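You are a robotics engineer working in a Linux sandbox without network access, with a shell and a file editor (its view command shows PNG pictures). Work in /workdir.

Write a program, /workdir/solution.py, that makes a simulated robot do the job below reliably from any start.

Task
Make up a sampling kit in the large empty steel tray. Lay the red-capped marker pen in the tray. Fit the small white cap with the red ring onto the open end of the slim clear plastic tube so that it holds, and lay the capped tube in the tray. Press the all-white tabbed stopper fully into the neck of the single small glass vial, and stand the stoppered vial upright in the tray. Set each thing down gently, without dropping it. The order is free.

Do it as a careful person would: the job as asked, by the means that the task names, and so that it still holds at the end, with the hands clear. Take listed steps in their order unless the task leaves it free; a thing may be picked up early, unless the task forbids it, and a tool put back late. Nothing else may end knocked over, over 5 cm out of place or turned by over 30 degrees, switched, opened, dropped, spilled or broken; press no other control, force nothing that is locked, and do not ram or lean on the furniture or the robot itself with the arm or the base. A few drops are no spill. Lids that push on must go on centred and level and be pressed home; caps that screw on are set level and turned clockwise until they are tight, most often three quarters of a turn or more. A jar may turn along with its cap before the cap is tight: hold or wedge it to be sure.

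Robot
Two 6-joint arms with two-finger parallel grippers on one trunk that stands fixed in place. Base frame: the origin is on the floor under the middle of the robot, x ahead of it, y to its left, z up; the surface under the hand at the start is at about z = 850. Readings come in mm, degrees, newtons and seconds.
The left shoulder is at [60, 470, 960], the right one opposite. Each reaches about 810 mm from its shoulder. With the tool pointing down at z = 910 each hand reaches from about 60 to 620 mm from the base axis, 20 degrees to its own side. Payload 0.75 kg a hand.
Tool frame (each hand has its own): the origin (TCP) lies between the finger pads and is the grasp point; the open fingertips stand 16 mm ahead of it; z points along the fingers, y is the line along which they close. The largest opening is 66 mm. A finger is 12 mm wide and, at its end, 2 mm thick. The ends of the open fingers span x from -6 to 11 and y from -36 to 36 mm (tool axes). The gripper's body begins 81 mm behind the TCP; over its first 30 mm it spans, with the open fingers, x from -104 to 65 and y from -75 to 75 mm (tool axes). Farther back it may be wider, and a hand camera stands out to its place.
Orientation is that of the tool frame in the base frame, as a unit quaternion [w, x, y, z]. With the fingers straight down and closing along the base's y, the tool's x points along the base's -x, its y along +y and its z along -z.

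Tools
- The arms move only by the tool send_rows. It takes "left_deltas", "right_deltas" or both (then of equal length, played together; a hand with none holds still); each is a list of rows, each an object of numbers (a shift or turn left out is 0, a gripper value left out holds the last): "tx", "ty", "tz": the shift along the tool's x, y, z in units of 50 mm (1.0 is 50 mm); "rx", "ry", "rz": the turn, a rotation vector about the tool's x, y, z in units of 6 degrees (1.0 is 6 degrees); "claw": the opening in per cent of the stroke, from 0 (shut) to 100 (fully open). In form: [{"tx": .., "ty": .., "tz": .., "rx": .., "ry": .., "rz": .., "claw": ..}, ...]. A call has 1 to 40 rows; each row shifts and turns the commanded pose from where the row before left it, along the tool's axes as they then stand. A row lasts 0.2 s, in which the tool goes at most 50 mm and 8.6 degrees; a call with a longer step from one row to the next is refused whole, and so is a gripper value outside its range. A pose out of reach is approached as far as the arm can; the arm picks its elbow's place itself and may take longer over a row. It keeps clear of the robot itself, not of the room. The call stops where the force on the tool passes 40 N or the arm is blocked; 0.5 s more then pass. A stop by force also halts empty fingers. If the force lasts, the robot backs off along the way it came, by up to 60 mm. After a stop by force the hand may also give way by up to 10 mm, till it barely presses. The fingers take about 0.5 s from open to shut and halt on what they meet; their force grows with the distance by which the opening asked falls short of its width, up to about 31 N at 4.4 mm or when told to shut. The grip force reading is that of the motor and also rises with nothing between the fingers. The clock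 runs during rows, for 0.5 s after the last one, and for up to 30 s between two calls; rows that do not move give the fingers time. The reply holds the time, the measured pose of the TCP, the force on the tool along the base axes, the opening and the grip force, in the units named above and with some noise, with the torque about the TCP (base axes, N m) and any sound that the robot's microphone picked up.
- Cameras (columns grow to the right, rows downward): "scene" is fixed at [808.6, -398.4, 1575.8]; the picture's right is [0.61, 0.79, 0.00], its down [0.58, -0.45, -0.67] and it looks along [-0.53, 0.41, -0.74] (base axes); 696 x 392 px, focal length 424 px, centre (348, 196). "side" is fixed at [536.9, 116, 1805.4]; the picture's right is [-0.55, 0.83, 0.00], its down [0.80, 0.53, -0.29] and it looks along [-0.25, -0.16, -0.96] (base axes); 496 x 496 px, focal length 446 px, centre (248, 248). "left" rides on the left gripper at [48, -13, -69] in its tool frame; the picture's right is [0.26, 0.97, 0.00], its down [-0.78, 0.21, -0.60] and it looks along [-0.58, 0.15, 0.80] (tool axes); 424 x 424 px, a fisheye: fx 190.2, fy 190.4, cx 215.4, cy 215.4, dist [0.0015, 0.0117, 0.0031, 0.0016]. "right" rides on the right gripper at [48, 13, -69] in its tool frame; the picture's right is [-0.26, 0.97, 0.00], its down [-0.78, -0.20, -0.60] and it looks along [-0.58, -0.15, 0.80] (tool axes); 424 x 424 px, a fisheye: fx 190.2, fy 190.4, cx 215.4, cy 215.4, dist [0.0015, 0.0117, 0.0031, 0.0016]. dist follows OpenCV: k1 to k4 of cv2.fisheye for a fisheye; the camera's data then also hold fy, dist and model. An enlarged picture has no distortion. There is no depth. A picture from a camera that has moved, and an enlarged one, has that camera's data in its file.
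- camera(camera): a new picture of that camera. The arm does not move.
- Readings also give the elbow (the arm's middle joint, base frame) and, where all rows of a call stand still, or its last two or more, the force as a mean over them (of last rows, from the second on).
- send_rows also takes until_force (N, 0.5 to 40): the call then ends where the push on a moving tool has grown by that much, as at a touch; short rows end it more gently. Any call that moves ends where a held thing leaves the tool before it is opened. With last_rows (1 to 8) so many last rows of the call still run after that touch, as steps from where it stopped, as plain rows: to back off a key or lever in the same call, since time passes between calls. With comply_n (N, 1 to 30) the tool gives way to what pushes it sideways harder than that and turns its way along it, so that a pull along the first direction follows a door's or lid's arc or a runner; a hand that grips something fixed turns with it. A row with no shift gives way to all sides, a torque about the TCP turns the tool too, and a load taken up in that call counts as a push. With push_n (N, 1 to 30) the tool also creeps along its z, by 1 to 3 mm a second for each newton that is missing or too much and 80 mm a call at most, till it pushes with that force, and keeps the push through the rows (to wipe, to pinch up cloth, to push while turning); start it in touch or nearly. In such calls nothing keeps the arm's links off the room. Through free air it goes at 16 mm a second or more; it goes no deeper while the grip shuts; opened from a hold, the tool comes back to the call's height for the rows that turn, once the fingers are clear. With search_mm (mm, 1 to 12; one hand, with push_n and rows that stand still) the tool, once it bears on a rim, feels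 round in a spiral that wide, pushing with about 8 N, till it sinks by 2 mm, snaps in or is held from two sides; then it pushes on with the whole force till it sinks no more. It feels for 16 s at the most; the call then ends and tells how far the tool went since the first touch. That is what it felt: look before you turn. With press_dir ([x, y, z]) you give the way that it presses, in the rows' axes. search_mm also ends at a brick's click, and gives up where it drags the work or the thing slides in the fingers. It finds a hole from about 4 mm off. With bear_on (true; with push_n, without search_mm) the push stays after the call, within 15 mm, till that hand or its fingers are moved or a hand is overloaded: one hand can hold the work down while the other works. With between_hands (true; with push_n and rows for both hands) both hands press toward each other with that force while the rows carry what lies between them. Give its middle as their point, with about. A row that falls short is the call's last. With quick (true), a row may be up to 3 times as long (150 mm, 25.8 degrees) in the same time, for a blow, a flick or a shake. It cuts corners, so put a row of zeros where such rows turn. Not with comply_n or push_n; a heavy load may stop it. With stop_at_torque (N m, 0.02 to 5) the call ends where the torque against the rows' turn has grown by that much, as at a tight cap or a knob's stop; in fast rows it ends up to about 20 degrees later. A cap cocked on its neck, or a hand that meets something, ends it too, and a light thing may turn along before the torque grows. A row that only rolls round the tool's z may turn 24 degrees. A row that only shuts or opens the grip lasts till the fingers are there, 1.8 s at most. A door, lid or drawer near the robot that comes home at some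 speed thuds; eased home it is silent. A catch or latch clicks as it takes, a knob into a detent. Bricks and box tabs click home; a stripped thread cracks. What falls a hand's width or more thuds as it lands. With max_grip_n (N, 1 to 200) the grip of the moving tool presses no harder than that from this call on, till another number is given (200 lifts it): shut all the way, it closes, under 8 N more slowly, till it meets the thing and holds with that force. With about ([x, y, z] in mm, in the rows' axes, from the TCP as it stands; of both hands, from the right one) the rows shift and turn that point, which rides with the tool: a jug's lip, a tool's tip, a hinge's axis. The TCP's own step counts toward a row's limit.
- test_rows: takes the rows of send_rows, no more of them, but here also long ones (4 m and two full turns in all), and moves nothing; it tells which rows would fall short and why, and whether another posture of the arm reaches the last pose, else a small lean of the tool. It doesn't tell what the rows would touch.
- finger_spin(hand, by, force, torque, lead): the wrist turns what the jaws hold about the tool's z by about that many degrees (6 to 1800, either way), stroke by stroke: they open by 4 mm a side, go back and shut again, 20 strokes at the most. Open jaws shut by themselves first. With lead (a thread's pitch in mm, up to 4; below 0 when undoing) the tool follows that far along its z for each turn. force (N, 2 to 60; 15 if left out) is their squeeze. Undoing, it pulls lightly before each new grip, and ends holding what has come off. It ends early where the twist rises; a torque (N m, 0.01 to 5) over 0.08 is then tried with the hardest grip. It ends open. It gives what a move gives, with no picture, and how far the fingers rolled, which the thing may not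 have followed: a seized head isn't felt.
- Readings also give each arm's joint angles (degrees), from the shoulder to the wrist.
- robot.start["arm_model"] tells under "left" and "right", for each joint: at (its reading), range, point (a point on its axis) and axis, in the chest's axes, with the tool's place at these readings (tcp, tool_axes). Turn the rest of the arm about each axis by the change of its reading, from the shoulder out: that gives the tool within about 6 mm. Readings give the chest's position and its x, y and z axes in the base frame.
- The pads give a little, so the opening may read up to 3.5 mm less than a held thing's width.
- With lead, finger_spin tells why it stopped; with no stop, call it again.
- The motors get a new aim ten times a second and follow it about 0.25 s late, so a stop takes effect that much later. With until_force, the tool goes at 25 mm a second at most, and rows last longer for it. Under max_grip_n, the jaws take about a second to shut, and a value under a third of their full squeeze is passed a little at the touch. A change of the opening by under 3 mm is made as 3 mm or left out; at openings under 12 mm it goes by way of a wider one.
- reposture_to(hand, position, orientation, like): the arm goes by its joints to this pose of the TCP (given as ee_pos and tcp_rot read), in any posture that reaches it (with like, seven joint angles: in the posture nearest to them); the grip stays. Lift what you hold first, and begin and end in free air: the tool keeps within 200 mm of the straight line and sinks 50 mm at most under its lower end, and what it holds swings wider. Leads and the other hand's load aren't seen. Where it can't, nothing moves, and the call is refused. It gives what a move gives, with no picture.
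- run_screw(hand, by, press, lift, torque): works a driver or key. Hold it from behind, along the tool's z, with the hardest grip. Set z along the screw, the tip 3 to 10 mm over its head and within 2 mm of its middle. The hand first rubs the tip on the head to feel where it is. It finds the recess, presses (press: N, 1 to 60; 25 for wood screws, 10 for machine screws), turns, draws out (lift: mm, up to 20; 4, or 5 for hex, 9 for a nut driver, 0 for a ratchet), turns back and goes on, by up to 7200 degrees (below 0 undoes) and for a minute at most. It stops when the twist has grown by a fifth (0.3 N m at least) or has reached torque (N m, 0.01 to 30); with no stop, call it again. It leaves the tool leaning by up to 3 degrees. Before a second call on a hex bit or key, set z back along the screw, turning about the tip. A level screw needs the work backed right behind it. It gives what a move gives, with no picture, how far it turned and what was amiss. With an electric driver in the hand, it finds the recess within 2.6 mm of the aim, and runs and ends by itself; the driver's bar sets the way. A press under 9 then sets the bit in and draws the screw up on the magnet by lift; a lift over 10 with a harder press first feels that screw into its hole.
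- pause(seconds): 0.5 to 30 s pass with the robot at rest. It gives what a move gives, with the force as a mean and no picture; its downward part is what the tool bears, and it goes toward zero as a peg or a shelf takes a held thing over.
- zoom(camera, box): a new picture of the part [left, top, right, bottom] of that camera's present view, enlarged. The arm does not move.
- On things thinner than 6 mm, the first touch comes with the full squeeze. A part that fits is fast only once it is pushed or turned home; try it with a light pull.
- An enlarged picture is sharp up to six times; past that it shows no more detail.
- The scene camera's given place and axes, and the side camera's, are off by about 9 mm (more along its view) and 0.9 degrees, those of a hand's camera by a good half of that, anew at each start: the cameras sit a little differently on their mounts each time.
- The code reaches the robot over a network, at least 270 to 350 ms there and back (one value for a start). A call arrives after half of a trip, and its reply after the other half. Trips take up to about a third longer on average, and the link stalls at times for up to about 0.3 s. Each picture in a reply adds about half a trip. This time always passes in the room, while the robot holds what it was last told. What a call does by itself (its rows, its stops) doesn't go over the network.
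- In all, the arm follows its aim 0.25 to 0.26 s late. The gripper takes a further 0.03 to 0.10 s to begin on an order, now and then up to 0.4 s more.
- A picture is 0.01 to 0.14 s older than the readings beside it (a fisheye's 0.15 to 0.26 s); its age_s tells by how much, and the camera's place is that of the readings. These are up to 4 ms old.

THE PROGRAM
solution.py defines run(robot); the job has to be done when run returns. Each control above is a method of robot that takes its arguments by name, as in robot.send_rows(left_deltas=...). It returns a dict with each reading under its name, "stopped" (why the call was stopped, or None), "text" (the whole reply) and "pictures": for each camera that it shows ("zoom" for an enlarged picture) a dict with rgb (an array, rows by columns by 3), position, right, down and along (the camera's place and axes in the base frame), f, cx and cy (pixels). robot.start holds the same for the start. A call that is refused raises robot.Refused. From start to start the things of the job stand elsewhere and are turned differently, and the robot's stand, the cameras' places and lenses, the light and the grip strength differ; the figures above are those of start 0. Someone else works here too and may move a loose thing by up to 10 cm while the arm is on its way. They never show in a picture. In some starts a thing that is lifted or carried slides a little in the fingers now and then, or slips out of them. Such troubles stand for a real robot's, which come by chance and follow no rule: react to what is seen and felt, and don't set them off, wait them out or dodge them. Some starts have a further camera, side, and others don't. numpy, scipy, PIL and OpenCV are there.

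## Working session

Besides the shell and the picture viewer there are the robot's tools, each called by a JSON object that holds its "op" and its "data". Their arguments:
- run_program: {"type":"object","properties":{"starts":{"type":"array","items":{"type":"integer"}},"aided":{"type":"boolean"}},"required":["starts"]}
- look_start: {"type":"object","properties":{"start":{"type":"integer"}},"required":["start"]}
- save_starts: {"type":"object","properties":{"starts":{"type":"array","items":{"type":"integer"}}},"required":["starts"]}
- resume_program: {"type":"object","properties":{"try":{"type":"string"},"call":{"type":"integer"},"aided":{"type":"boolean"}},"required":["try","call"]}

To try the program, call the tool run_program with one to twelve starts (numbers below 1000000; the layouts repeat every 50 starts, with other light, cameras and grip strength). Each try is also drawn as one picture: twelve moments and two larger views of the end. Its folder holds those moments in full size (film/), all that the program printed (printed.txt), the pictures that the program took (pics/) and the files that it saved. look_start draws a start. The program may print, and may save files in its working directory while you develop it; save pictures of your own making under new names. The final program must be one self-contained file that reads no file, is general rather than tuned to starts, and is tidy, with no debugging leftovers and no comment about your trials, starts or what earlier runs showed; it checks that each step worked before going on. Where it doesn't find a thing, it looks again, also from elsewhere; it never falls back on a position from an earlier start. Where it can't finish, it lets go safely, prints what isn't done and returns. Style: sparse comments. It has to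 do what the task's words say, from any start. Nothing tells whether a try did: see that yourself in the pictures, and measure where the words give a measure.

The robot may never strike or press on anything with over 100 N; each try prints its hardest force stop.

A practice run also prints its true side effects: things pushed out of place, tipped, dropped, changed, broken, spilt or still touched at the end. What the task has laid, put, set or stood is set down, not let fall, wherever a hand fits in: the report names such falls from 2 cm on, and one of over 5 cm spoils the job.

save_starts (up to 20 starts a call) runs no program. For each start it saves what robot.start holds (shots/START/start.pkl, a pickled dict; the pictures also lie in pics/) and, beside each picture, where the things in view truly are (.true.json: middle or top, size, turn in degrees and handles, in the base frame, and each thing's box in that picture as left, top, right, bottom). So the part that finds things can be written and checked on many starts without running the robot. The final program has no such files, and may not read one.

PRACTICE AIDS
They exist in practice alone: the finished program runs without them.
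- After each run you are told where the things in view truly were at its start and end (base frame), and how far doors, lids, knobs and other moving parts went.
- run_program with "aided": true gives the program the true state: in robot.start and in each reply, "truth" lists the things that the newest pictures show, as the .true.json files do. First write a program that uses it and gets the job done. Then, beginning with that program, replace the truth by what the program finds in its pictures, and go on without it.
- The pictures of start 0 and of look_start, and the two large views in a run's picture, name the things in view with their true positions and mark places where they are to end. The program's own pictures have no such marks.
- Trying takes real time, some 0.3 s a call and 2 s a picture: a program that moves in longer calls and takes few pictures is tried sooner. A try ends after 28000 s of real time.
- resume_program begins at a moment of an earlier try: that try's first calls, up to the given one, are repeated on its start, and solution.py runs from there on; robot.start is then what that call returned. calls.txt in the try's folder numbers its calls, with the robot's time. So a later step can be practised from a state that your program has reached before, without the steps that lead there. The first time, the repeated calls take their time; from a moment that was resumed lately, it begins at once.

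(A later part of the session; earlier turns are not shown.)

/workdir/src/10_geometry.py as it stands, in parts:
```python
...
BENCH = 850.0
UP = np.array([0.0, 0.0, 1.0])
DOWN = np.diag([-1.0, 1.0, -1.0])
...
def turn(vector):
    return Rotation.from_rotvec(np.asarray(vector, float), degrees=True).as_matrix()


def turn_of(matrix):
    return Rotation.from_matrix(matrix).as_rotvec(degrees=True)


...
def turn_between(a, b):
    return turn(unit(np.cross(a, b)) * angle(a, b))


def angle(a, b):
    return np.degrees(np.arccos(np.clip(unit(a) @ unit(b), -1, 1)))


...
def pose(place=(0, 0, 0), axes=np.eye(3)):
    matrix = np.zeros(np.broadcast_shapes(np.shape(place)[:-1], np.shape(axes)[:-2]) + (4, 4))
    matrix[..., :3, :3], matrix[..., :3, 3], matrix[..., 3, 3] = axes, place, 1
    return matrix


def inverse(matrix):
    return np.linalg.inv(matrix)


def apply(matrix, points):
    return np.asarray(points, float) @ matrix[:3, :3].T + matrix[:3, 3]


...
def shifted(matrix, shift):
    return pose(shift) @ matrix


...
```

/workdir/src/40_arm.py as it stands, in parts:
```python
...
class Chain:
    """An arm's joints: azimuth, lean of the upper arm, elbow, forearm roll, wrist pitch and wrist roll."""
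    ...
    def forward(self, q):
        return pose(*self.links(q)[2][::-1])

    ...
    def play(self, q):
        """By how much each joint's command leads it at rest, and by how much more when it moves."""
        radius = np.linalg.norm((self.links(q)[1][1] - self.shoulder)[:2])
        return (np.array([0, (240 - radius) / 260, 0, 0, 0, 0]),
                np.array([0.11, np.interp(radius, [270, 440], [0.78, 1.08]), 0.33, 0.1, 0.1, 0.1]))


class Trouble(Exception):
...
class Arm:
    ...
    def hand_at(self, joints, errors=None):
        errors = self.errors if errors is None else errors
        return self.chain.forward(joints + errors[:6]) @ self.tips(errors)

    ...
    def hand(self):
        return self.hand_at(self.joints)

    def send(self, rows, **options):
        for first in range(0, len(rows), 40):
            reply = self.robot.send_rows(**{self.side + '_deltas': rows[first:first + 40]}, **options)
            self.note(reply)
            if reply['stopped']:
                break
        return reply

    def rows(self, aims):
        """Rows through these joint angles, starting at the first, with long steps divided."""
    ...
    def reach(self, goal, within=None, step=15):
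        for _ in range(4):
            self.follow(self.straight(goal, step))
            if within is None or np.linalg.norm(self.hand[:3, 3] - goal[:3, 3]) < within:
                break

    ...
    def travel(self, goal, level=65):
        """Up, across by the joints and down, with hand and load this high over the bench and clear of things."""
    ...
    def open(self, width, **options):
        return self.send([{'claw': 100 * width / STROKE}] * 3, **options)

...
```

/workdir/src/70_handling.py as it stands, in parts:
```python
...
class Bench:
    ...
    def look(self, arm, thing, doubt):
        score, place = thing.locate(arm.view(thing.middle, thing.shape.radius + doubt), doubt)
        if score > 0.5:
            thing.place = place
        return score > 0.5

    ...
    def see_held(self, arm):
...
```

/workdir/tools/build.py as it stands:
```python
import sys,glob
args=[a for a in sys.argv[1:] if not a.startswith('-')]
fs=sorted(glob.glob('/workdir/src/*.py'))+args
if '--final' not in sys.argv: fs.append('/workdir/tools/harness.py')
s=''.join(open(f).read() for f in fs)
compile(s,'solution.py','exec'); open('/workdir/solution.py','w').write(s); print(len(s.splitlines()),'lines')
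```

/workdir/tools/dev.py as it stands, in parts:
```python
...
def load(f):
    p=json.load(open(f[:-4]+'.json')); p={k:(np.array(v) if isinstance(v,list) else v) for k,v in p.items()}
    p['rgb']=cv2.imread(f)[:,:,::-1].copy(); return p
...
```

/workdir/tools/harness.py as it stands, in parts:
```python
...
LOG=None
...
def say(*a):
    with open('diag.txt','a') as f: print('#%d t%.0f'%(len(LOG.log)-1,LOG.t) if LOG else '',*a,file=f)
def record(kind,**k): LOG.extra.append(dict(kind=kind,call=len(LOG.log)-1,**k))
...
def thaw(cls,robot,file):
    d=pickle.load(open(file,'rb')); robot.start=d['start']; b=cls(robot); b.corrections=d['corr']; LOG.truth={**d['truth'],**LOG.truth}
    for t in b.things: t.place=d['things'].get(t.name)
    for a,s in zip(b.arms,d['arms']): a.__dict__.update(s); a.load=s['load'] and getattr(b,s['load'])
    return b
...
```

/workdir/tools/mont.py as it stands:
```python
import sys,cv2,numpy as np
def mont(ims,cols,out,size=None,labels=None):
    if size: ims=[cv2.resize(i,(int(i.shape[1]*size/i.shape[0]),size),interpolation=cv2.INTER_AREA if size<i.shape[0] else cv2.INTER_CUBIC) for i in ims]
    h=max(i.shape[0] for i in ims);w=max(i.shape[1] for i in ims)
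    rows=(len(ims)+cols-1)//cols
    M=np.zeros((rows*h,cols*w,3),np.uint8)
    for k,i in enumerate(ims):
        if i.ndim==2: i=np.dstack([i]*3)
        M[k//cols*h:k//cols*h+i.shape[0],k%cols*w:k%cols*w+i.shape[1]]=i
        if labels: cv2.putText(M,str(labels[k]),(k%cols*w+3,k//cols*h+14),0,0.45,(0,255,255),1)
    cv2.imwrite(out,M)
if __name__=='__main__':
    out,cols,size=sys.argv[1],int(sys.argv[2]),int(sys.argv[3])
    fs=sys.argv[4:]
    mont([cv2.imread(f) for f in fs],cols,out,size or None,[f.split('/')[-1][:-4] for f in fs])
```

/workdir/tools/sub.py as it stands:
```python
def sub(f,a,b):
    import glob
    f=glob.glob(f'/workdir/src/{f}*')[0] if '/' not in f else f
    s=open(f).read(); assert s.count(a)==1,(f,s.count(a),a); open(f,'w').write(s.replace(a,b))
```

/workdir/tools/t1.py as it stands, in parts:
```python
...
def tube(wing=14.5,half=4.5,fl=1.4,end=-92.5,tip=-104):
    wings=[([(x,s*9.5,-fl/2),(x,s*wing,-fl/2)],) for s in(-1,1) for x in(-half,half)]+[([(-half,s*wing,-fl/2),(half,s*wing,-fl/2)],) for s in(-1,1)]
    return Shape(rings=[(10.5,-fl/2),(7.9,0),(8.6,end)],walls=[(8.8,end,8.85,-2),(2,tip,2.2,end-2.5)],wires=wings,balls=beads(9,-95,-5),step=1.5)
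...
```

View /workdir/start0/pics/000_scene.png

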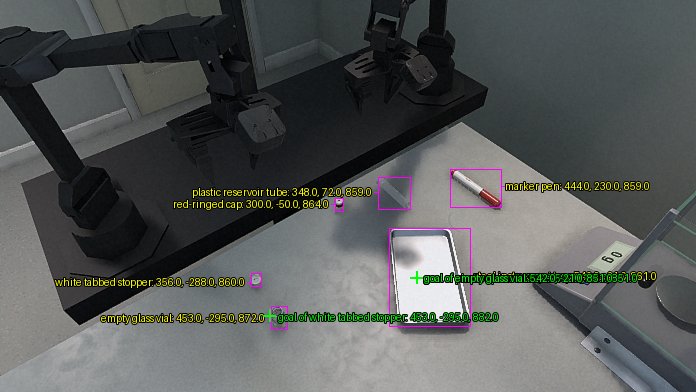

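```bash
cd /workdir && cat > exp/e8.py <<'EOF'


def run(robot):
    b=thaw(Bench,robot,'/workdir/runs/012_start1/state_a.pkl'); b.tube.place=None
    arm=b.right
    arm.travel(pose([300,-180,BENCH+100],DOWN),100)
    def log(kind,r,aim): record('n',mode=kind,cmd=aim.copy(),q=arm.joints,w=np.r_[arm.force,r[arm.side+'_moment']],t=r['t'])
    aim=arm.joints+arm.chain.play(arm.joints)[0]
    for kind,amp,n,opt in (('tiny',1e-4,1,{}),('small',.05,1,{}),('mid',.4,1,{}),('mid4',.4,4,{}),('until',.4,1,dict(until_force=30))):
        for k in range(20):
            new=aim+np.array([0,amp,0,0,0,0])*(1 if k%2==0 else -1)
            r=arm.send(arm.rows(np.linspace(aim,new,n+1))+[{}]*2,**opt); aim=new; log(kind,r,aim)
    arm.open(0)
    for tilt in ([0,0,0],[25,0,0],[0,-25,0]):
        arm.reach(pose([300,-180,BENCH+30],turn(tilt)@DOWN))
        arm.reach(pose([300,-180,BENCH+6],turn(tilt)@DOWN))
        aim=arm.joints+arm.chain.play(arm.joints)[0]; ref=arm.joints.copy()
        for k in range(40):
            change=0.7*(ref-arm.joints); change[1]=0.3
            new=aim+change; r=arm.send(arm.rows([aim,new])+[{}]*3); aim=new; log('press%s'%tilt,r,aim)
            if arm.force[2]>30 or r['stopped']: break
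        r=arm.send(arm.rows([aim,ref+arm.chain.play(ref)[0]]))
EOF
python3 tools/build.py exp/e8.py; python3 - <<'EOF'
import json,glob,numpy as np
D={}
for s in range(30):
    f=glob.glob(f'/workdir/shots/{s}/pics/*scene.true.json')
    if not f: continue
    T=json.load(open(f[0])); T=T if isinstance(T,list) else T.get('things',T)
    for t in T:
        if 'centre' in t: D.setdefault(t['name'],[]).append([*t['centre'][:2],t['yaw']])
for n,v in D.items():
    v=np.array(v); print(n,len(v),v.min(0),v.max(0))
EOF
```

```text
1063 linesTraceback (most recent call last):
  File "<stdin>", line 8, in <module>
KeyError: 'yaw'
```

{"op": "resume_program", "data": {"try": "012_start1", "call": 60, "aided": true}}

```text
start 1: the program ran to its end; ended at 484 s after 155 calls; force stops 0; side effects: none; picture: runs/015_start1/film.png
truly, at the start (base frame, mm): marker pen middle [455.0, 56.0, 859.0], turned 164.0 degrees; steel instrument tray top [512.0, -124.0, 851.0], turned 54.0 degrees; plastic reservoir tube middle [298.0, 72.0, 859.0], turned -91.0 degrees; white tabbed stopper middle [267.0, -150.0, 860.0], turned 154.0 degrees; vial neck top [361.0, -216.0, 882.0], turned 41.0 degrees; empty glass vial middle [361.0, -216.0, 872.0], turned 41.0 degrees; red-ringed cap middle [250.0, -50.0, 864.0], turned -90.0 degrees; steel instrument tray middle [512.0, -124.0, 861.0], turned 54.0 degrees
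truly, at the end (base frame, mm): marker pen middle [455.0, 56.0, 859.0], turned 164.0 degrees; steel instrument tray top [512.0, -124.0, 851.0], turned 54.0 degrees; plastic reservoir tube middle [298.0, 72.0, 859.0], turned -91.0 degrees; white tabbed stopper middle [267.0, -150.0, 860.0], turned 154.0 degrees; vial neck top [361.0, -216.0, 882.0], turned 41.0 degrees; empty glass vial middle [361.0, -216.0, 872.0], turned 41.0 degrees; red-ringed cap middle [250.0, -50.0, 864.0], turned -90.0 degrees; steel instrument tray middle [512.0, -124.0, 861.0], turned 54.0 degrees
```

```bash
cd /workdir && cat > tools/n1.py <<'EOF'
from dev import *
E=[e for e in pickle.load(open(sys.argv[1]+'/extra.pkl','rb')) if e['kind']=='n']
modes=list(dict.fromkeys(e['mode'] for e in E))
st=pickle.load(open('/workdir/runs/012_start1/state_a.pkl','rb'))['start']; ch=Chain(st,'right')
for m in modes:
    q=np.array([e['q'] for e in E if e['mode']==m]); c=np.array([e['cmd'] for e in E if e['mode']==m]); w=np.array([e['w'] for e in E if e['mode']==m])
    p=ch.forward(q)[:,:3,3]
    print(m,'sd q',q.std(0).round(3),'sd step',np.diff(q,axis=0).std(0).round(3),'sd xyz',p.std(0))
    if m.startswith('press'):
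        for k in range(len(q)):
            P=ch.forward(q[k]); J=np.array([np.r_[(ch.forward(q[k]+.01*d)[:3,3]-P[:3,3])/10, np.radians(turn_of(ch.forward(q[k]+.01*d)[:3,:3]@P[:3,:3].T))*100] for d in np.eye(6)])*57.3
            J[:,3:]/=1
            if k%2==0: print(k,'lead',c[k]-q[k],'p',p[k].round(1),'F',w[k,:3].round(1),'tau',-(J@w[k]).round(1))
EOF
cd tools && python3 n1.py ../runs/015_start1; cd ..; python3 - <<'EOF'
import json,glob,numpy as np
D={}
for s in range(30):
    f=glob.glob(f'/workdir/shots/{s}/pics/*scene.true.json')
    if not f: continue
    T=json.load(open(f[0]))
    if s==0: print(T)
    T=T if isinstance(T,list) else T.get('things',T)
    for t in T:
        if 'centre' in t and 'yaw' in t: D.setdefault(t['name'],[]).append([*t['centre'][:2],t['yaw']])
for n,v in D.items():
    v=np.array(v); print(n,len(v),v.min(0),v.max(0))
EOF
```

```text
tiny sd q [0.01 0.05 0.04 0.03 0.04 0.02] sd step [0.02 0.02 0.03 0.04 0.04 0.03] sd xyz [0.1  0.14 0.39]
small sd q [0.04 0.04 0.07 0.04 0.08 0.04] sd step [0.03 0.02 0.04 0.03 0.04 0.04] sd xyz [0.22 0.16 0.48]
mid sd q [0.04 0.03 0.1  0.04 0.12 0.04] sd step [0.03 0.03 0.04 0.06 0.07 0.05] sd xyz [0.3  0.24 0.4 ]
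mid4 sd q [0.03 0.04 0.04 0.05 0.11 0.04] sd step [0.03 0.03 0.04 0.06 0.14 0.05] sd xyz [0.16 0.21 0.29]
until sd q [0.02 0.03 0.05 0.04 0.07 0.03] sd step [0.01 0.02 0.03 0.04 0.1  0.03] sd xyz [0.15 0.19 0.21]
press[0, 0, 0] sd q [0.06 0.55 0.07 0.12 0.13 0.18] sd step [0.06 0.14 0.06 0.13 0.17 0.2 ] sd xyz [0.59 0.61 3.36]
0 lead [-0.04 -0.24  0.04  0.1   0.07 -0.1 ] p [ 300.  -177.5  877.4] F [-0.6  0.1  1.8] tau [-0.2  0.3  0.  -0.1 -0.4 -0. ]
2 lead [ 0.01  0.21  0.11  0.07  0.28 -0.16] p [ 299.8 -177.9  876.5] F [-6.4 -6.2  1.4] tau [-0.4  0.1 -2.5 -0.  -1.4  0. ]
4 lead [ 0.06  0.07  0.17 -0.03  0.36 -0.46] p [ 299.2 -178.2  871.9] F [-3.7 -5.1  4.1] tau [ 0.   0.7 -1.6  0.2 -1.6  0.1]
6 lead [-0.01  0.26  0.38  0.15  0.12 -0.48] p [ 298.7 -178.9  869.3] F [-1.9 -2.7  5. ] tau [ 0.1  1.2 -0.3  0.  -1.  -0. ]
8 lead [-0.07  0.77  0.58  0.27  0.1  -0.55] p [ 298.8 -178.8  868.7] F [-5.8 -7.1 10.9] tau [-0.   3.5 -0.4  0.2 -1.5  0.1]
10 lead [-0.11  1.35  0.81  0.4   0.05 -0.41] p [ 298.9 -178.8  868.6] F [ 0.4 -0.4 19.5] tau [ 0.1  7.2  4.7 -0.  -0.2  0.1]
12 lead [ 0.12  1.9   1.08 -0.05 -0.06  0.06] p [ 299.  -178.8  868.6] F [-4.4 -5.6 22.1] tau [-0.1  8.   3.2  0.  -1.1  0.2]
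press[25, 0, 0] sd q [0.07 0.41 0.07 0.3  0.13 0.37] sd step [0.09 0.11 0.07 0.43 0.13 0.55] sd xyz [0.26 0.29 2.39]
0 lead [ 0.02 -0.01  0.06 -0.4  -0.03  0.57] p [ 307.  -184.9  878.2] F [-1.1 -0.5  1.8] tau [-0.4  0.4 -0.1  0.  -0.4  0.1]
2 lead [-0.17  0.27  0.24  0.48 -0.21 -0.32] p [ 306.  -185.7  875.8] F [-8.5 -5.5  2.8] tau [-1.1  0.1 -3.1  0.3 -1.8  0.1]
4 lead [ 0.    0.39  0.46 -0.03 -0.31 -0.09] p [ 307.1 -185.9  873.4] F [-3.7 -2.3  4.1] tau [-0.4  1.2 -0.4 -0.2 -0.6 -0.1]
6 lead [ 0.09  0.73  0.49 -0.65  0.02  0.15] p [ 306.7 -186.1  871.3] F [-4.3 -2.7  6.4] tau [-0.3  2.3  0.2 -0.3 -0.4 -0.1]
8 lead [-0.08  1.3   0.79 -0.17  0.18 -0.38] p [ 306.6 -185.9  871.3] F [-2.9 -3.8 14.7] tau [ 0.1  5.1  2.5 -0.4 -0.3  0. ]
10 lead [ 0.06  1.88  0.9  -0.81  0.41  0.53] p [ 306.8 -186.   871.1] F [-2.3 -3.8 21. ] tau [ 0.2  7.7  4.6 -0.6  0.1  0.2]
12 lead [ 0.08  2.43  1.19 -0.88  0.5   0.52] p [ 306.8 -185.9  871.1] F [ 0.6 -3.2 27. ] tau [ 0.7  9.7  6.9 -0.9  0.3  0.2]
14 lead [ 0.22  2.94  1.56 -1.1   0.32  0.54] p [ 306.8 -186.   871. ] F [-6.2 -4.1 26.4] tau [-0.7  9.7  5.1 -1.  -0.4  0.2]
press[0, -25, 0] sd q [0.06 0.37 0.06 0.19 0.15 0.46] sd step [0.05 0.14 0.07 0.25 0.12 0.53] sd xyz [0.26 0.82 2.21]
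0 lead [-0.02 -0.04 -0.   -0.02  0.19  0.3 ] p [ 292.1 -181.2  872.7] F [-2.1 -2.3  2.6] tau [-0.   0.5 -0.6 -0.  -0.6  0. ]
2 lead [ 0.01  0.07  0.01  0.36  0.54 -0.48] p [ 292.8 -181.9  869.9] F [-1.4 -4.2  4.2] tau [ 0.6  1.3 -0.4 -0.  -0.6 -0.1]
4 lead [ 0.    0.19  0.03  0.51  0.44 -0.49] p [ 291.8 -183.5  866.7] F [-0.3 -1.8  4.3] tau [ 0.3  1.6  0.6  0.1 -0.1 -0.1]
6 lead [0.15 0.8  0.06 0.39 0.5  0.47] p [ 291.9 -183.4  866.7] F [-1.4 -3.   9.3] tau [ 0.3  3.   1.2  0.4 -0.6  0.1]
8 lead [0.22 1.4  0.04 0.53 0.54 0.21] p [ 291.9 -183.5  866.6] F [-2.6 -6.8 15.6] tau [ 0.7  5.2  1.5  0.6 -1.   0. ]
10 lead [ 0.09  1.88  0.18  1.    0.23 -0.36] p [ 291.9 -183.4  866.4] F [-4.1 -5.6 22.7] tau [ 0.2  7.3  3.   0.8 -1.3  0.1]
12 lead [ 0.03  2.46  0.31  1.34  0.   -0.13] p [ 291.9 -183.3  866.4] F [-6.3 -8.4 26.2] tau [ 0.1  8.3  2.7  0.9 -1.8  0.2]
{'time_s': 0.0, 'things': [{'name': 'marker pen', 'centre': [444.0, 230.0, 859.0], 'size': [135.0, 20.0, 18.0], 'yaw': 2.0, 'tilt': 0, 'foot_top_z': [850.0, 868.0], 'box': [450, 169, 501, 207]}, {'name': 'steel instrument tray', 'top': [542.0, -21.0, 851.0], 'size': [196.0, 116.0], 'yaw': -36.0}, {'name': 'plastic reservoir tube', 'centre': [348.0, 72.0, 859.0], 'size': [29.0, 21.0, 104.0], 'yaw': -91.0, 'tilt': 89, 'foot_top_z': [845.0, 874.0], 'box': [378, 177, 410, 209]}, {'name': 'white tabbed stopper', 'centre': [356.0, -288.0, 860.0], 'size': [20.0, 20.0, 20.0], 'yaw': 42.0, 'tilt': 0, 'foot_top_z': [850.0, 870.0], 'box': [251, 273, 261, 286]}, {'name': 'vial neck', 'top': [453.0, -295.0, 882.0], 'size': [14.0, 14.0], 'yaw': -68.0}, {'name': 'empty glass vial', 'centre': [453.0, -295.0, 872.0], 'size': [24.0, 24.0, 45.0], 'yaw': -68.0, 'tilt': 0, 'foot_top_z': [850.0, 895.0], 'box': [271, 306, 287, 329]}, {'name': 'red-ringed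 cap', 'centre': [300.0, -50.0, 864.0], 'size': [18.0, 18.0, 28.0], 'yaw': -90.0, 'tilt': 0, 'foot_top_z': [850.0, 878.0], 'box': [335, 198, 343, 211]}, {'name': 'steel instrument tray', 'centre': [542.0, -21.0, 861.0], 'size': [207.0, 127.0, 22.0], 'yaw': -36.0, 'tilt': 0, 'foot_top_z': [850.0, 872.0], 'box': [389, 228, 470, 326]}]}
marker pen 30 [ 233.   56. -165.] [506. 326. 166.]
plastic reservoir tube 30 [298.  22. -91.] [348. 172. -91.]
white tabbed stopper 30 [ 209. -314. -162.] [426.  65. 164.]
empty glass vial 30 [ 220. -301. -167.] [506.   0. 173.]
red-ringed cap 30 [ 250. -100.  -90.] [300.  50. -90.]
steel instrument tray 30 [ 429. -194. -180.] [582.  88. 180.]
tall carton 2 [ 780. -460.  -90.] [ 780. -460.  -90.]
paper sachet 1 [ 727. -626.    0.] [ 727. -626.    0.]
```

```bash
cd /workdir/tools && cat > n2.py <<'EOF'
from dev import *
E=[e for e in pickle.load(open(sys.argv[1]+'/extra.pkl','rb')) if e['kind']=='n']
for m in sys.argv[2:]:
    q=np.array([e['q'] for e in E if e['mode']==m]); c=np.array([e['cmd'] for e in E if e['mode']==m])
    print(m,q[0])
    for k in range(len(q)): print(k,c[k]-q[0],q[k]-q[0])
EOF
python3 n2.py ../runs/015_start1 'press[25, 0, 0]' 'press[0, 0, 0]' mid4
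```

```text
press[25, 0, 0] [ 38.19  16.02 115.75  38.4   35.02  10.95]
0 [ 0.02 -0.01  0.06 -0.4  -0.03  0.57] [0. 0. 0. 0. 0. 0.]
1 [ 0.03  0.29  0.1  -0.69 -0.04  0.96] [ 0.13  0.05 -0.05 -1.07 -0.06  1.44]
2 [-0.05  0.59  0.17 -0.22 -0.02  0.35] [ 0.12  0.32 -0.07 -0.7   0.18  0.67]
3 [-0.12  0.89  0.26 -0.01 -0.17  0.28] [-0.06  0.56 -0.05  0.03  0.15  0.21]
4 [-0.07  1.19  0.33 -0.31 -0.29  0.53] [-0.07  0.8  -0.13 -0.28  0.02  0.62]
5 [-0.01  1.49  0.46 -0.4  -0.32  0.49] [-0.08  1.07  0.01  0.12 -0.19  0.16]
6 [ 0.06  1.79  0.49 -0.77 -0.21  0.78] [-0.03  1.06  0.01 -0.11 -0.23  0.63]
7 [ 0.09  2.09  0.53 -0.97 -0.06  0.73] [ 0.09  1.09 -0.12 -0.6  -0.14  1.05]
8 [ 0.05  2.39  0.65 -0.84  0.01  0.39] [ 0.12  1.08 -0.13 -0.66 -0.17  0.78]
9 [-0.03  2.69  0.79 -0.66  0.11  0.25] [-0.08  1.15 -0.1  -0.07 -0.07 -0.01]
10 [ 0.04  2.99  0.89 -0.89  0.14  0.65] [-0.02  1.11 -0.01 -0.08 -0.26  0.12]
11 [ 0.07  3.29  0.94 -1.12  0.31  0.96] [-0.01  1.15 -0.12 -0.31 -0.12  0.48]
12 [ 0.09  3.59  1.06 -1.19  0.38  1.02] [ 0.01  1.16 -0.13 -0.31 -0.12  0.5 ]
13 [ 0.09  3.89  1.19 -1.25  0.44  1.07] [-0.04  1.2  -0.16 -0.27 -0.02  0.56]
14 [ 0.13  4.19  1.34 -1.34  0.44  1.07] [-0.09  1.25 -0.22 -0.25  0.12  0.53]
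15 [ 0.21  4.49  1.54 -1.45  0.34  1.09] [-0.03  1.19 -0.14 -0.28 -0.06  0.68]
press[0, 0, 0] [48.78 23.49 99.6   4.21 55.59 47.12]
0 [-0.04 -0.24  0.04  0.1   0.07 -0.1 ] [0. 0. 0. 0. 0. 0.]
1 [-0.07  0.06  0.07  0.17  0.11 -0.17] [-0.07  0.08  0.01  0.1  -0.32 -0.25]
2 [-0.05  0.36  0.09  0.18  0.39 -0.06] [-0.07  0.15 -0.02  0.11  0.11  0.1 ]
3 [-0.04  0.66  0.13  0.17  0.36 -0.2 ] [-0.1   0.51  0.08  0.15 -0.03  0.03]
4 [ 0.    0.96  0.1   0.14  0.42 -0.29] [-0.05  0.89 -0.07  0.17  0.07  0.17]
5 [ 0.01  1.26  0.18  0.09  0.42 -0.47] [-0.01  1.24 -0.08  0.01  0.23 -0.04]
6 [-0.01  1.56  0.26  0.16  0.31 -0.51] [ 0.    1.31 -0.11  0.01  0.19 -0.04]
7 [-0.04  1.86  0.37  0.22  0.22 -0.56] [-0.    1.38 -0.11  0.01  0.11 -0.04]
8 [-0.07  2.16  0.48  0.29  0.19 -0.6 ] [-0.    1.39 -0.11  0.01  0.1  -0.05]
9 [-0.1   2.46  0.58  0.35  0.17 -0.63] [-0.01  1.4  -0.12  0.01  0.11 -0.17]
10 [-0.12  2.76  0.69  0.41  0.14 -0.58] [-0.01  1.42 -0.12  0.01  0.09 -0.17]
11 [-0.14  3.06  0.8   0.48  0.13 -0.53] [-0.2   1.42 -0.11  0.41  0.08 -0.58]
12 [-0.03  3.36  0.91  0.26  0.12 -0.19] [-0.16  1.46 -0.18  0.31  0.18 -0.25]
13 [ 0.05  3.66  1.06  0.11  0.04 -0.08] [-0.11  1.43 -0.11  0.22  0.06 -0.16]
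mid4 [48.98 16.48 89.98  3.93 72.44 47.37]
0 [-0.12  0.12  0.38 -0.06 -0.37 -0.02] [0. 0. 0. 0. 0. 0.]
1 [-0.12 -0.28  0.38 -0.06 -0.37 -0.02] [-0.01  0.01 -0.02  0.01  0.17 -0.01]
2 [-0.12  0.12  0.38 -0.06 -0.37 -0.02] [0. 0. 0. 0. 0. 0.]
3 [-0.12 -0.28  0.38 -0.06 -0.37 -0.02] [ 0.01  0.01 -0.03 -0.    0.02  0.01]
4 [-0.12  0.12  0.38 -0.06 -0.37 -0.02] [ 0.01  0.01 -0.02 -0.    0.    0.01]
5 [-0.12 -0.28  0.38 -0.06 -0.37 -0.02] [ 0.01  0.02  0.01  0.   -0.03  0.01]
6 [-0.12  0.12  0.38 -0.06 -0.37 -0.02] [ 0.02 -0.    0.08 -0.01 -0.25  0.01]
7 [-0.12 -0.28  0.38 -0.06 -0.37 -0.02] [ 0.06  0.04  0.07 -0.08 -0.02  0.08]
8 [-0.12  0.12  0.38 -0.06 -0.37 -0.02] [ 0.02  0.06  0.04  0.   -0.1   0.01]
9 [-0.12 -0.28  0.38 -0.06 -0.37 -0.02] [ 0.05  0.07  0.02 -0.08 -0.01  0.07]
10 [-0.12  0.12  0.38 -0.06 -0.37 -0.02] [ 0.02  0.06  0.04  0.   -0.1   0.01]
11 [-0.12 -0.28  0.38 -0.06 -0.37 -0.02] [ 0.02  0.11 -0.02  0.01  0.08  0.01]
12 [-0.12  0.12  0.38 -0.06 -0.37 -0.02] [-0.    0.11 -0.02  0.01  0.08 -0.01]
13 [-0.12 -0.28  0.38 -0.06 -0.37 -0.02] [-0.01  0.09 -0.    0.01  0.07 -0.02]
14 [-0.12  0.12  0.38 -0.06 -0.37 -0.02] [-0.    0.09  0.02  0.01  0.05 -0.01]
15 [-0.12 -0.28  0.38 -0.06 -0.37 -0.02] [ 0.01  0.1  -0.01  0.01  0.07  0.  ]
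16 [-0.12  0.12  0.38 -0.06 -0.37 -0.02] [ 0.05  0.02  0.09 -0.09 -0.19  0.07]
17 [-0.12 -0.28  0.38 -0.06 -0.37 -0.02] [ 0.09  0.02  0.11 -0.17 -0.12  0.13]
18 [-0.12  0.12  0.38 -0.06 -0.37 -0.02] [ 0.02  0.03  0.08 -0.01 -0.27  0.01]
19 [-0.12 -0.28  0.38 -0.06 -0.37 -0.02] [0.02 0.07 0.07 0.01 0.02 0.01]
```

```bash
cd /workdir/tools && python3 - <<'EOF'
from dev import *
L=pickle.load(open('../runs/015_start1/log.pkl','rb'))
for i in list(range(64,80)):
    n,k,d,_=L[i]; print(i,d['right_ee_pos'],d['right_tcp_rot'],d['right_joint angles'],d['right_elbow'])
print(L[70][2]['text'])
L=pickle.load(open('../runs/013_start1/log.pkl','rb'))
for l in L[20:24]:
    print(l[0],l[2]['pics'], l[2].get('right_ee_pos'))
EOF
```

```text
64 [298.5, -175.8, 969.0] [-0.018, -0.004, 0.999, 0.029] [49.1, 5.3, 0.0, 101.2, 3.9, 72.4, 47.4] [117.0, -404.0, 1252.9]
65 [298.5, -175.7, 969.1] [-0.018, -0.004, 0.999, 0.029] [49.1, 5.3, 0.0, 101.2, 3.9, 72.4, 47.4] [117.0, -404.0, 1252.9]
66 [298.5, -175.7, 969.0] [-0.018, -0.004, 0.999, 0.029] [49.1, 5.3, 0.0, 101.2, 3.9, 72.4, 47.4] [117.0, -404.0, 1252.9]
67 [298.5, -175.7, 968.8] [-0.018, -0.004, 0.999, 0.029] [49.1, 5.3, 0.0, 101.2, 3.9, 72.4, 47.4] [117.0, -404.0, 1252.9]
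68 [298.7, -175.4, 968.6] [-0.017, -0.004, 0.999, 0.03] [49.1, 5.3, 0.0, 101.3, 3.9, 72.2, 47.4] [117.0, -404.0, 1252.9]
69 [298.2, -175.9, 968.4] [-0.018, -0.004, 0.999, 0.028] [49.1, 5.3, 0.0, 101.3, 3.9, 72.5, 47.4] [117.0, -404.0, 1252.9]
70 [298.5, -175.6, 968.4] [-0.018, -0.004, 0.999, 0.029] [49.1, 5.3, 0.0, 101.2, 3.9, 72.4, 47.4] [117.0, -404.0, 1252.9]
71 [298.4, -175.8, 968.4] [-0.018, -0.004, 0.999, 0.028] [49.1, 5.3, 0.0, 101.2, 3.9, 72.5, 47.4] [117.0, -404.0, 1252.9]
72 [298.5, -175.6, 968.4] [-0.018, -0.004, 0.999, 0.029] [49.1, 5.3, 0.0, 101.3, 3.9, 72.4, 47.5] [117.0, -404.0, 1252.9]
73 [298.3, -175.8, 968.4] [-0.019, -0.004, 0.999, 0.028] [49.1, 5.3, 0.0, 101.3, 3.9, 72.5, 47.5] [117.0, -404.0, 1252.9]
74 [298.4, -175.9, 968.4] [-0.019, -0.004, 0.999, 0.028] [49.0, 5.3, 0.0, 101.2, 3.9, 72.5, 47.4] [117.0, -404.0, 1252.9]
75 [298.4, -176.0, 968.4] [-0.019, -0.004, 0.999, 0.028] [49.0, 5.3, 0.0, 101.3, 3.9, 72.5, 47.4] [117.0, -404.0, 1252.9]
76 [298.3, -176.0, 968.3] [-0.019, -0.004, 0.999, 0.028] [49.0, 5.3, 0.0, 101.3, 3.9, 72.5, 47.4] [117.0, -404.0, 1252.9]
77 [298.3, -175.9, 968.4] [-0.019, -0.004, 0.999, 0.028] [49.0, 5.3, 0.0, 101.3, 3.9, 72.5, 47.4] [117.0, -404.0, 1252.9]
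78 [298.6, -175.6, 968.4] [-0.017, -0.004, 0.999, 0.029] [49.0, 5.3, 0.0, 101.3, 3.9, 72.4, 47.4] [117.0, -404.0, 1252.9]
79 [298.4, -175.9, 968.3] [-0.017, -0.004, 0.999, 0.028] [49.0, 5.3, 0.0, 101.3, 3.9, 72.4, 47.4] [117.0, -404.0, 1252.9]
t: 335.4
left_ee_pos: [268.7, 402.0, 1080.3]
left_tcp_rot: [0.001, -0.01, 1.0, 0.001]
left_force: [0.4, -0.5, -0.8]
left_mean force: [-0.33, 0.27, -0.01]
left_moment: [-0.01, 0.0, 0.01]
left_width: 66.0
left_grip_force: 0.0
left_joint angles: [18.2, -26.3, 0.0, 111.6, -0.1, 94.7, 19.3]
left_elbow: [-16.1, 495.0, 1255.1]
right_ee_pos: [298.5, -175.6, 968.4]
right_tcp_rot: [-0.018, -0.004, 0.999, 0.029]
right_force: [-1.4, 0.1, 1.0]
right_mean force: [-1.1, -0.7, 1.63]
right_moment: [-0.24, 0.25, 0.0]
right_width: 66.0
right_grip_force: 0.0
right_joint angles: [49.1, 5.3, 0.0, 101.2, 3.9, 72.4, 47.4]
right_elbow: [117.0, -404.0, 1252.9]
right joints allow a turn about the tool's z of: [120.0, -220.0]
chest position: [-0.0, 0.2, 959.9]
chest axes: [[1.0, 0.0, 0.0], [0.0, 1.0, 0.0], [0.0, 0.0, 1.0]]
send_rows {} [357.2, -212.5, 923.7]
zoom {'zoom': {'position': array([ 330.8, -254.9,  992.5]), 'right': array([-0.79,  0.6 ,  0.07]), 'down': array([0.52, 0.6 , 0.61]), 'along': array([ 0.32,  0.52, -0.79]), 'f': 830.9, 'cx': 219.0, 'cy': 407.9, 'age_s': 0.185}} None
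send_rows {} [359.7, -211.1, 923.3]
zoom {'zoom': {'position': array([ 332.8, -253.6,  991.7]), 'right': array([-0.79,  0.61,  0.07]), 'down': array([0.51, 0.6 , 0.61]), 'along': array([ 0.33,  0.52, -0.79]), 'f': 823.4, 'cx': 208.8, 'cy': 425.5, 'age_s': 0.186}} None
```

```bash
cd /workdir/tools && python3 - <<'EOF'
from dev import *
L=pickle.load(open('../runs/015_start1/log.pkl','rb'))
E=[e for e in pickle.load(open('../runs/015_start1/extra.pkl','rb')) if e['kind']=='n' and e['mode']=='press[25, 0, 0]']
for i in range(E[0]['call']-2,E[8]['call']):
    n,k,d,_=L[i]; print(i,d['right_ee_pos'],d['right_tcp_rot'],d['right_joint angles'],[round(v,4) for v in k['right_deltas'][0].values()],len(k['right_deltas']))
EOF
```

```text
120 [307.7, -182.5, 907.1] [0.012, 0.015, 0.968, 0.249] [38.3, 1.2, 0.0, 124.9, 34.9, 39.1, 15.4] [-0.0122, -0.0176, -0.1887, -0.7092, -0.1379, 0.0136] 11
121 [306.9, -185.7, 877.9] [0.008, 0.02, 0.97, 0.242] [38.2, 4.8, 0.0, 127.0, 37.9, 35.1, 11.5] [0.0353, -0.2741, 0.3508, 0.1996, 0.145, 0.1243] 6
122 [307.0, -184.9, 878.2] [0.008, 0.018, 0.97, 0.244] [38.2, 4.8, 0.0, 127.0, 38.4, 35.0, 10.9] [0.0068, -0.0232, 0.0315, 0.0326, 0.0336, 0.0177] 4
123 [307.1, -186.0, 877.2] [0.008, 0.022, 0.971, 0.239] [38.3, 4.8, 0.0, 126.9, 37.4, 35.0, 12.3] [0.0086, -0.0379, 0.0337, 0.0628, 0.0305, 0.0455] 4
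124 [306.0, -185.7, 875.8] [0.005, 0.018, 0.971, 0.239] [38.3, 5.2, 0.0, 126.9, 37.9, 35.2, 11.4] [0.0112, -0.0201, 0.0319, -0.0024, 0.0482, -0.0036] 4
125 [306.4, -185.5, 874.8] [0.003, 0.021, 0.97, 0.241] [38.1, 5.4, 0.0, 126.9, 38.3, 35.2, 11.2] [-0.0001, -0.0289, 0.0328, 0.018, 0.0177, 0.0499] 4
126 [307.1, -185.9, 873.4] [0.003, 0.023, 0.971, 0.239] [38.1, 5.6, 0.0, 126.9, 38.2, 35.0, 11.5] [0.0093, -0.0384, 0.0369, 0.0648, 0.0202, 0.0139] 4
127 [306.7, -186.0, 871.4] [0.002, 0.023, 0.971, 0.239] [38.1, 5.9, 0.0, 126.9, 38.4, 34.9, 11.2] [0.0232, -0.0376, 0.0395, 0.0539, 0.0458, -0.0019] 4
128 [306.7, -186.1, 871.3] [0.002, 0.025, 0.971, 0.238] [38.1, 5.9, 0.0, 126.9, 38.2, 34.9, 11.5] [0.022, -0.0377, 0.0353, 0.0741, 0.0537, 0.006] 4
129 [306.6, -186.0, 871.3] [0.002, 0.024, 0.971, 0.236] [38.3, 5.9, 0.0, 126.8, 37.7, 34.9, 12.0] [0.0219, -0.0351, 0.034, 0.0604, 0.0599, -0.0203] 4
```

```bash
cd /workdir && python3 - <<'EOF'
import sys; sys.path.insert(0,'tools')
from sub import sub
sub('40','''    def obstacles(self, *spared):''','''    def sink(self, point, goal, force, within=np.inf):
        """Lowers a point of the hand to the goal, or till it pushes with this force. Gives the height left.

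        The shoulder does the lowering. The joints with little friction keep the point over the goal, and each
        joint is led by as much as it would yield to the push.
        """
        aim = base = self.joints + self.chain.play(self.joints)[0]
        bend = self.joints[2]
        for _ in range(50):
            here = apply(self.hand, point)
            slopes = ((self.hand_at(self.joints + 0.1 * np.eye(6)) @ [*point, 1])[:, :3] - here) / 0.1
            yields = -np.degrees(slopes[:, 2]) / 1000 / self.chain.STIFFNESS
            push = (aim - self.joints - sum(self.chain.play(self.joints)))[1] / yields[1]
            miss = goal - here
            if miss[2] > -0.3 or push > force or self.force[2] > 35:
                break
            drop = min(-miss[2], 1.5) * (np.linalg.norm(miss[:2]) < within or push > 2) / -slopes[1, 2]
            if abs(push) > 4:
                drop = 3 * yields[1]
            change = np.array([0, drop, 0.5 * (bend - self.joints[2]), 0, 0, 0])
            change[[0, 3, 4]] = np.linalg.pinv(slopes[[0, 3, 4], :2].T) @ (
                0.6 * miss[:2] - (abs(push) < 4) * drop * slopes[1, :2])
            base = base + change
            before, aim = aim, base + max(push, 0) * yields * [1, 0, 1, 1, 1, 1]
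            if self.send(self.rows([before, aim]) + [{}] * 2)['stopped']:
                raise Trouble(f'the {self.side} arm pushed too hard')
            record('sink',side=self.side,miss=goal-apply(self.hand,point),push=push,force=self.force,lead=aim-self.joints)
        left = apply(self.hand, point)[2] - goal[2]
        self.send(self.rows(np.linspace(aim, self.joints + self.chain.play(self.joints)[0], 3)))
        return left

    def obstacles(self, *spared):''')
sub('40','''    HIGH = np.array([150, 76, 155, 150, 118, 165])
''','''    HIGH = np.array([150, 76, 155, 150, 118, 165])
    STIFFNESS = np.array([1.2, 3.7, 4.5, 1.0, 1.5, 0.3])
''')
EOF
cat > exp/e9.py <<'EOF'


def aligned(arm,host,height):
    part=arm.hand@arm.held
    return pose(apply(host.place,height*UP),turn_between(part[:3,2],host.place[:3,2])@part[:3,:3])@inverse(arm.held)
def rel(arm,host):
    p=inverse(host.place)@arm.hand@arm.held
    return p[:3,3].round(2),round(angle(p[:3,2],UP),1)
def run(robot):
    b=thaw(Bench,robot,'/workdir/runs/013_start1/state_b.pkl')
    s,v,arm=b.stopper,b.vial,b.right
    for off in ([0,0],[0,0],[.8,0],[-.8,0],[0,.8],[0,-.8],[1.5,0],[-1.5,0],[0,1.5],[0,-1.5]):
        v.place=pose(v.place[:3,3])
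        arm.reach(aligned(arm,v,45+13)); arm.reach(aligned(arm,v,45+7),within=2)
        b.see_held(arm); b.look(arm,v,4); say(rel(arm,v))
        n=len(LOG.extra)
        left=arm.sink(arm.held[:3,3],apply(v.place,[0,0,45])+[*off,-5],6,0.5)
        say('OFF',off,'left %.1f'%left,rel(arm,v))
        for e in LOG.extra[n:]:
            if e['kind']=='sink': say('   ',e['miss'],'%.1f'%e['push'],e['force'].round(1))
        arm.reach(shifted(arm.hand,10*UP),step=3)
EOF
python3 tools/build.py exp/e9.py
```

```text
1094 lines
```

{"op": "resume_program", "data": {"try": "013_start1", "call": 79, "aided": true}}

```text
start 1: the program ran to its end; ended at 892 s after 422 calls; force stops 0; side effects: stopper is still touched; picture: runs/016_start1/film.png
truly, at the start (base frame, mm): marker pen middle [455.0, 56.0, 859.0], turned 164.0 degrees; steel instrument tray top [512.0, -124.0, 851.0], turned 54.0 degrees; plastic reservoir tube middle [298.0, 72.0, 859.0], turned -91.0 degrees; white tabbed stopper middle [267.0, -150.0, 860.0], turned 154.0 degrees; vial neck top [361.0, -216.0, 882.0], turned 41.0 degrees; empty glass vial middle [361.0, -216.0, 872.0], turned 41.0 degrees; red-ringed cap middle [250.0, -50.0, 864.0], turned -90.0 degrees; steel instrument tray middle [512.0, -124.0, 861.0], turned 54.0 degrees
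truly, at the end (base frame, mm): marker pen middle [455.0, 56.0, 859.0], turned 164.0 degrees; steel instrument tray top [512.0, -124.0, 851.0], turned 54.0 degrees; plastic reservoir tube middle [298.0, 72.0, 859.0], turned -91.0 degrees; white tabbed stopper middle [361.0, -218.0, 910.0], turned 147.0 degrees; vial neck top [361.0, -217.0, 882.0], turned 41.0 degrees; empty glass vial middle [361.0, -217.0, 872.0], turned 41.0 degrees; steel instrument tray middle [512.0, -124.0, 861.0], turned 54.0 degrees; red-ringed cap middle [250.0, -50.0, 864.0], turned -90.0 degrees
```

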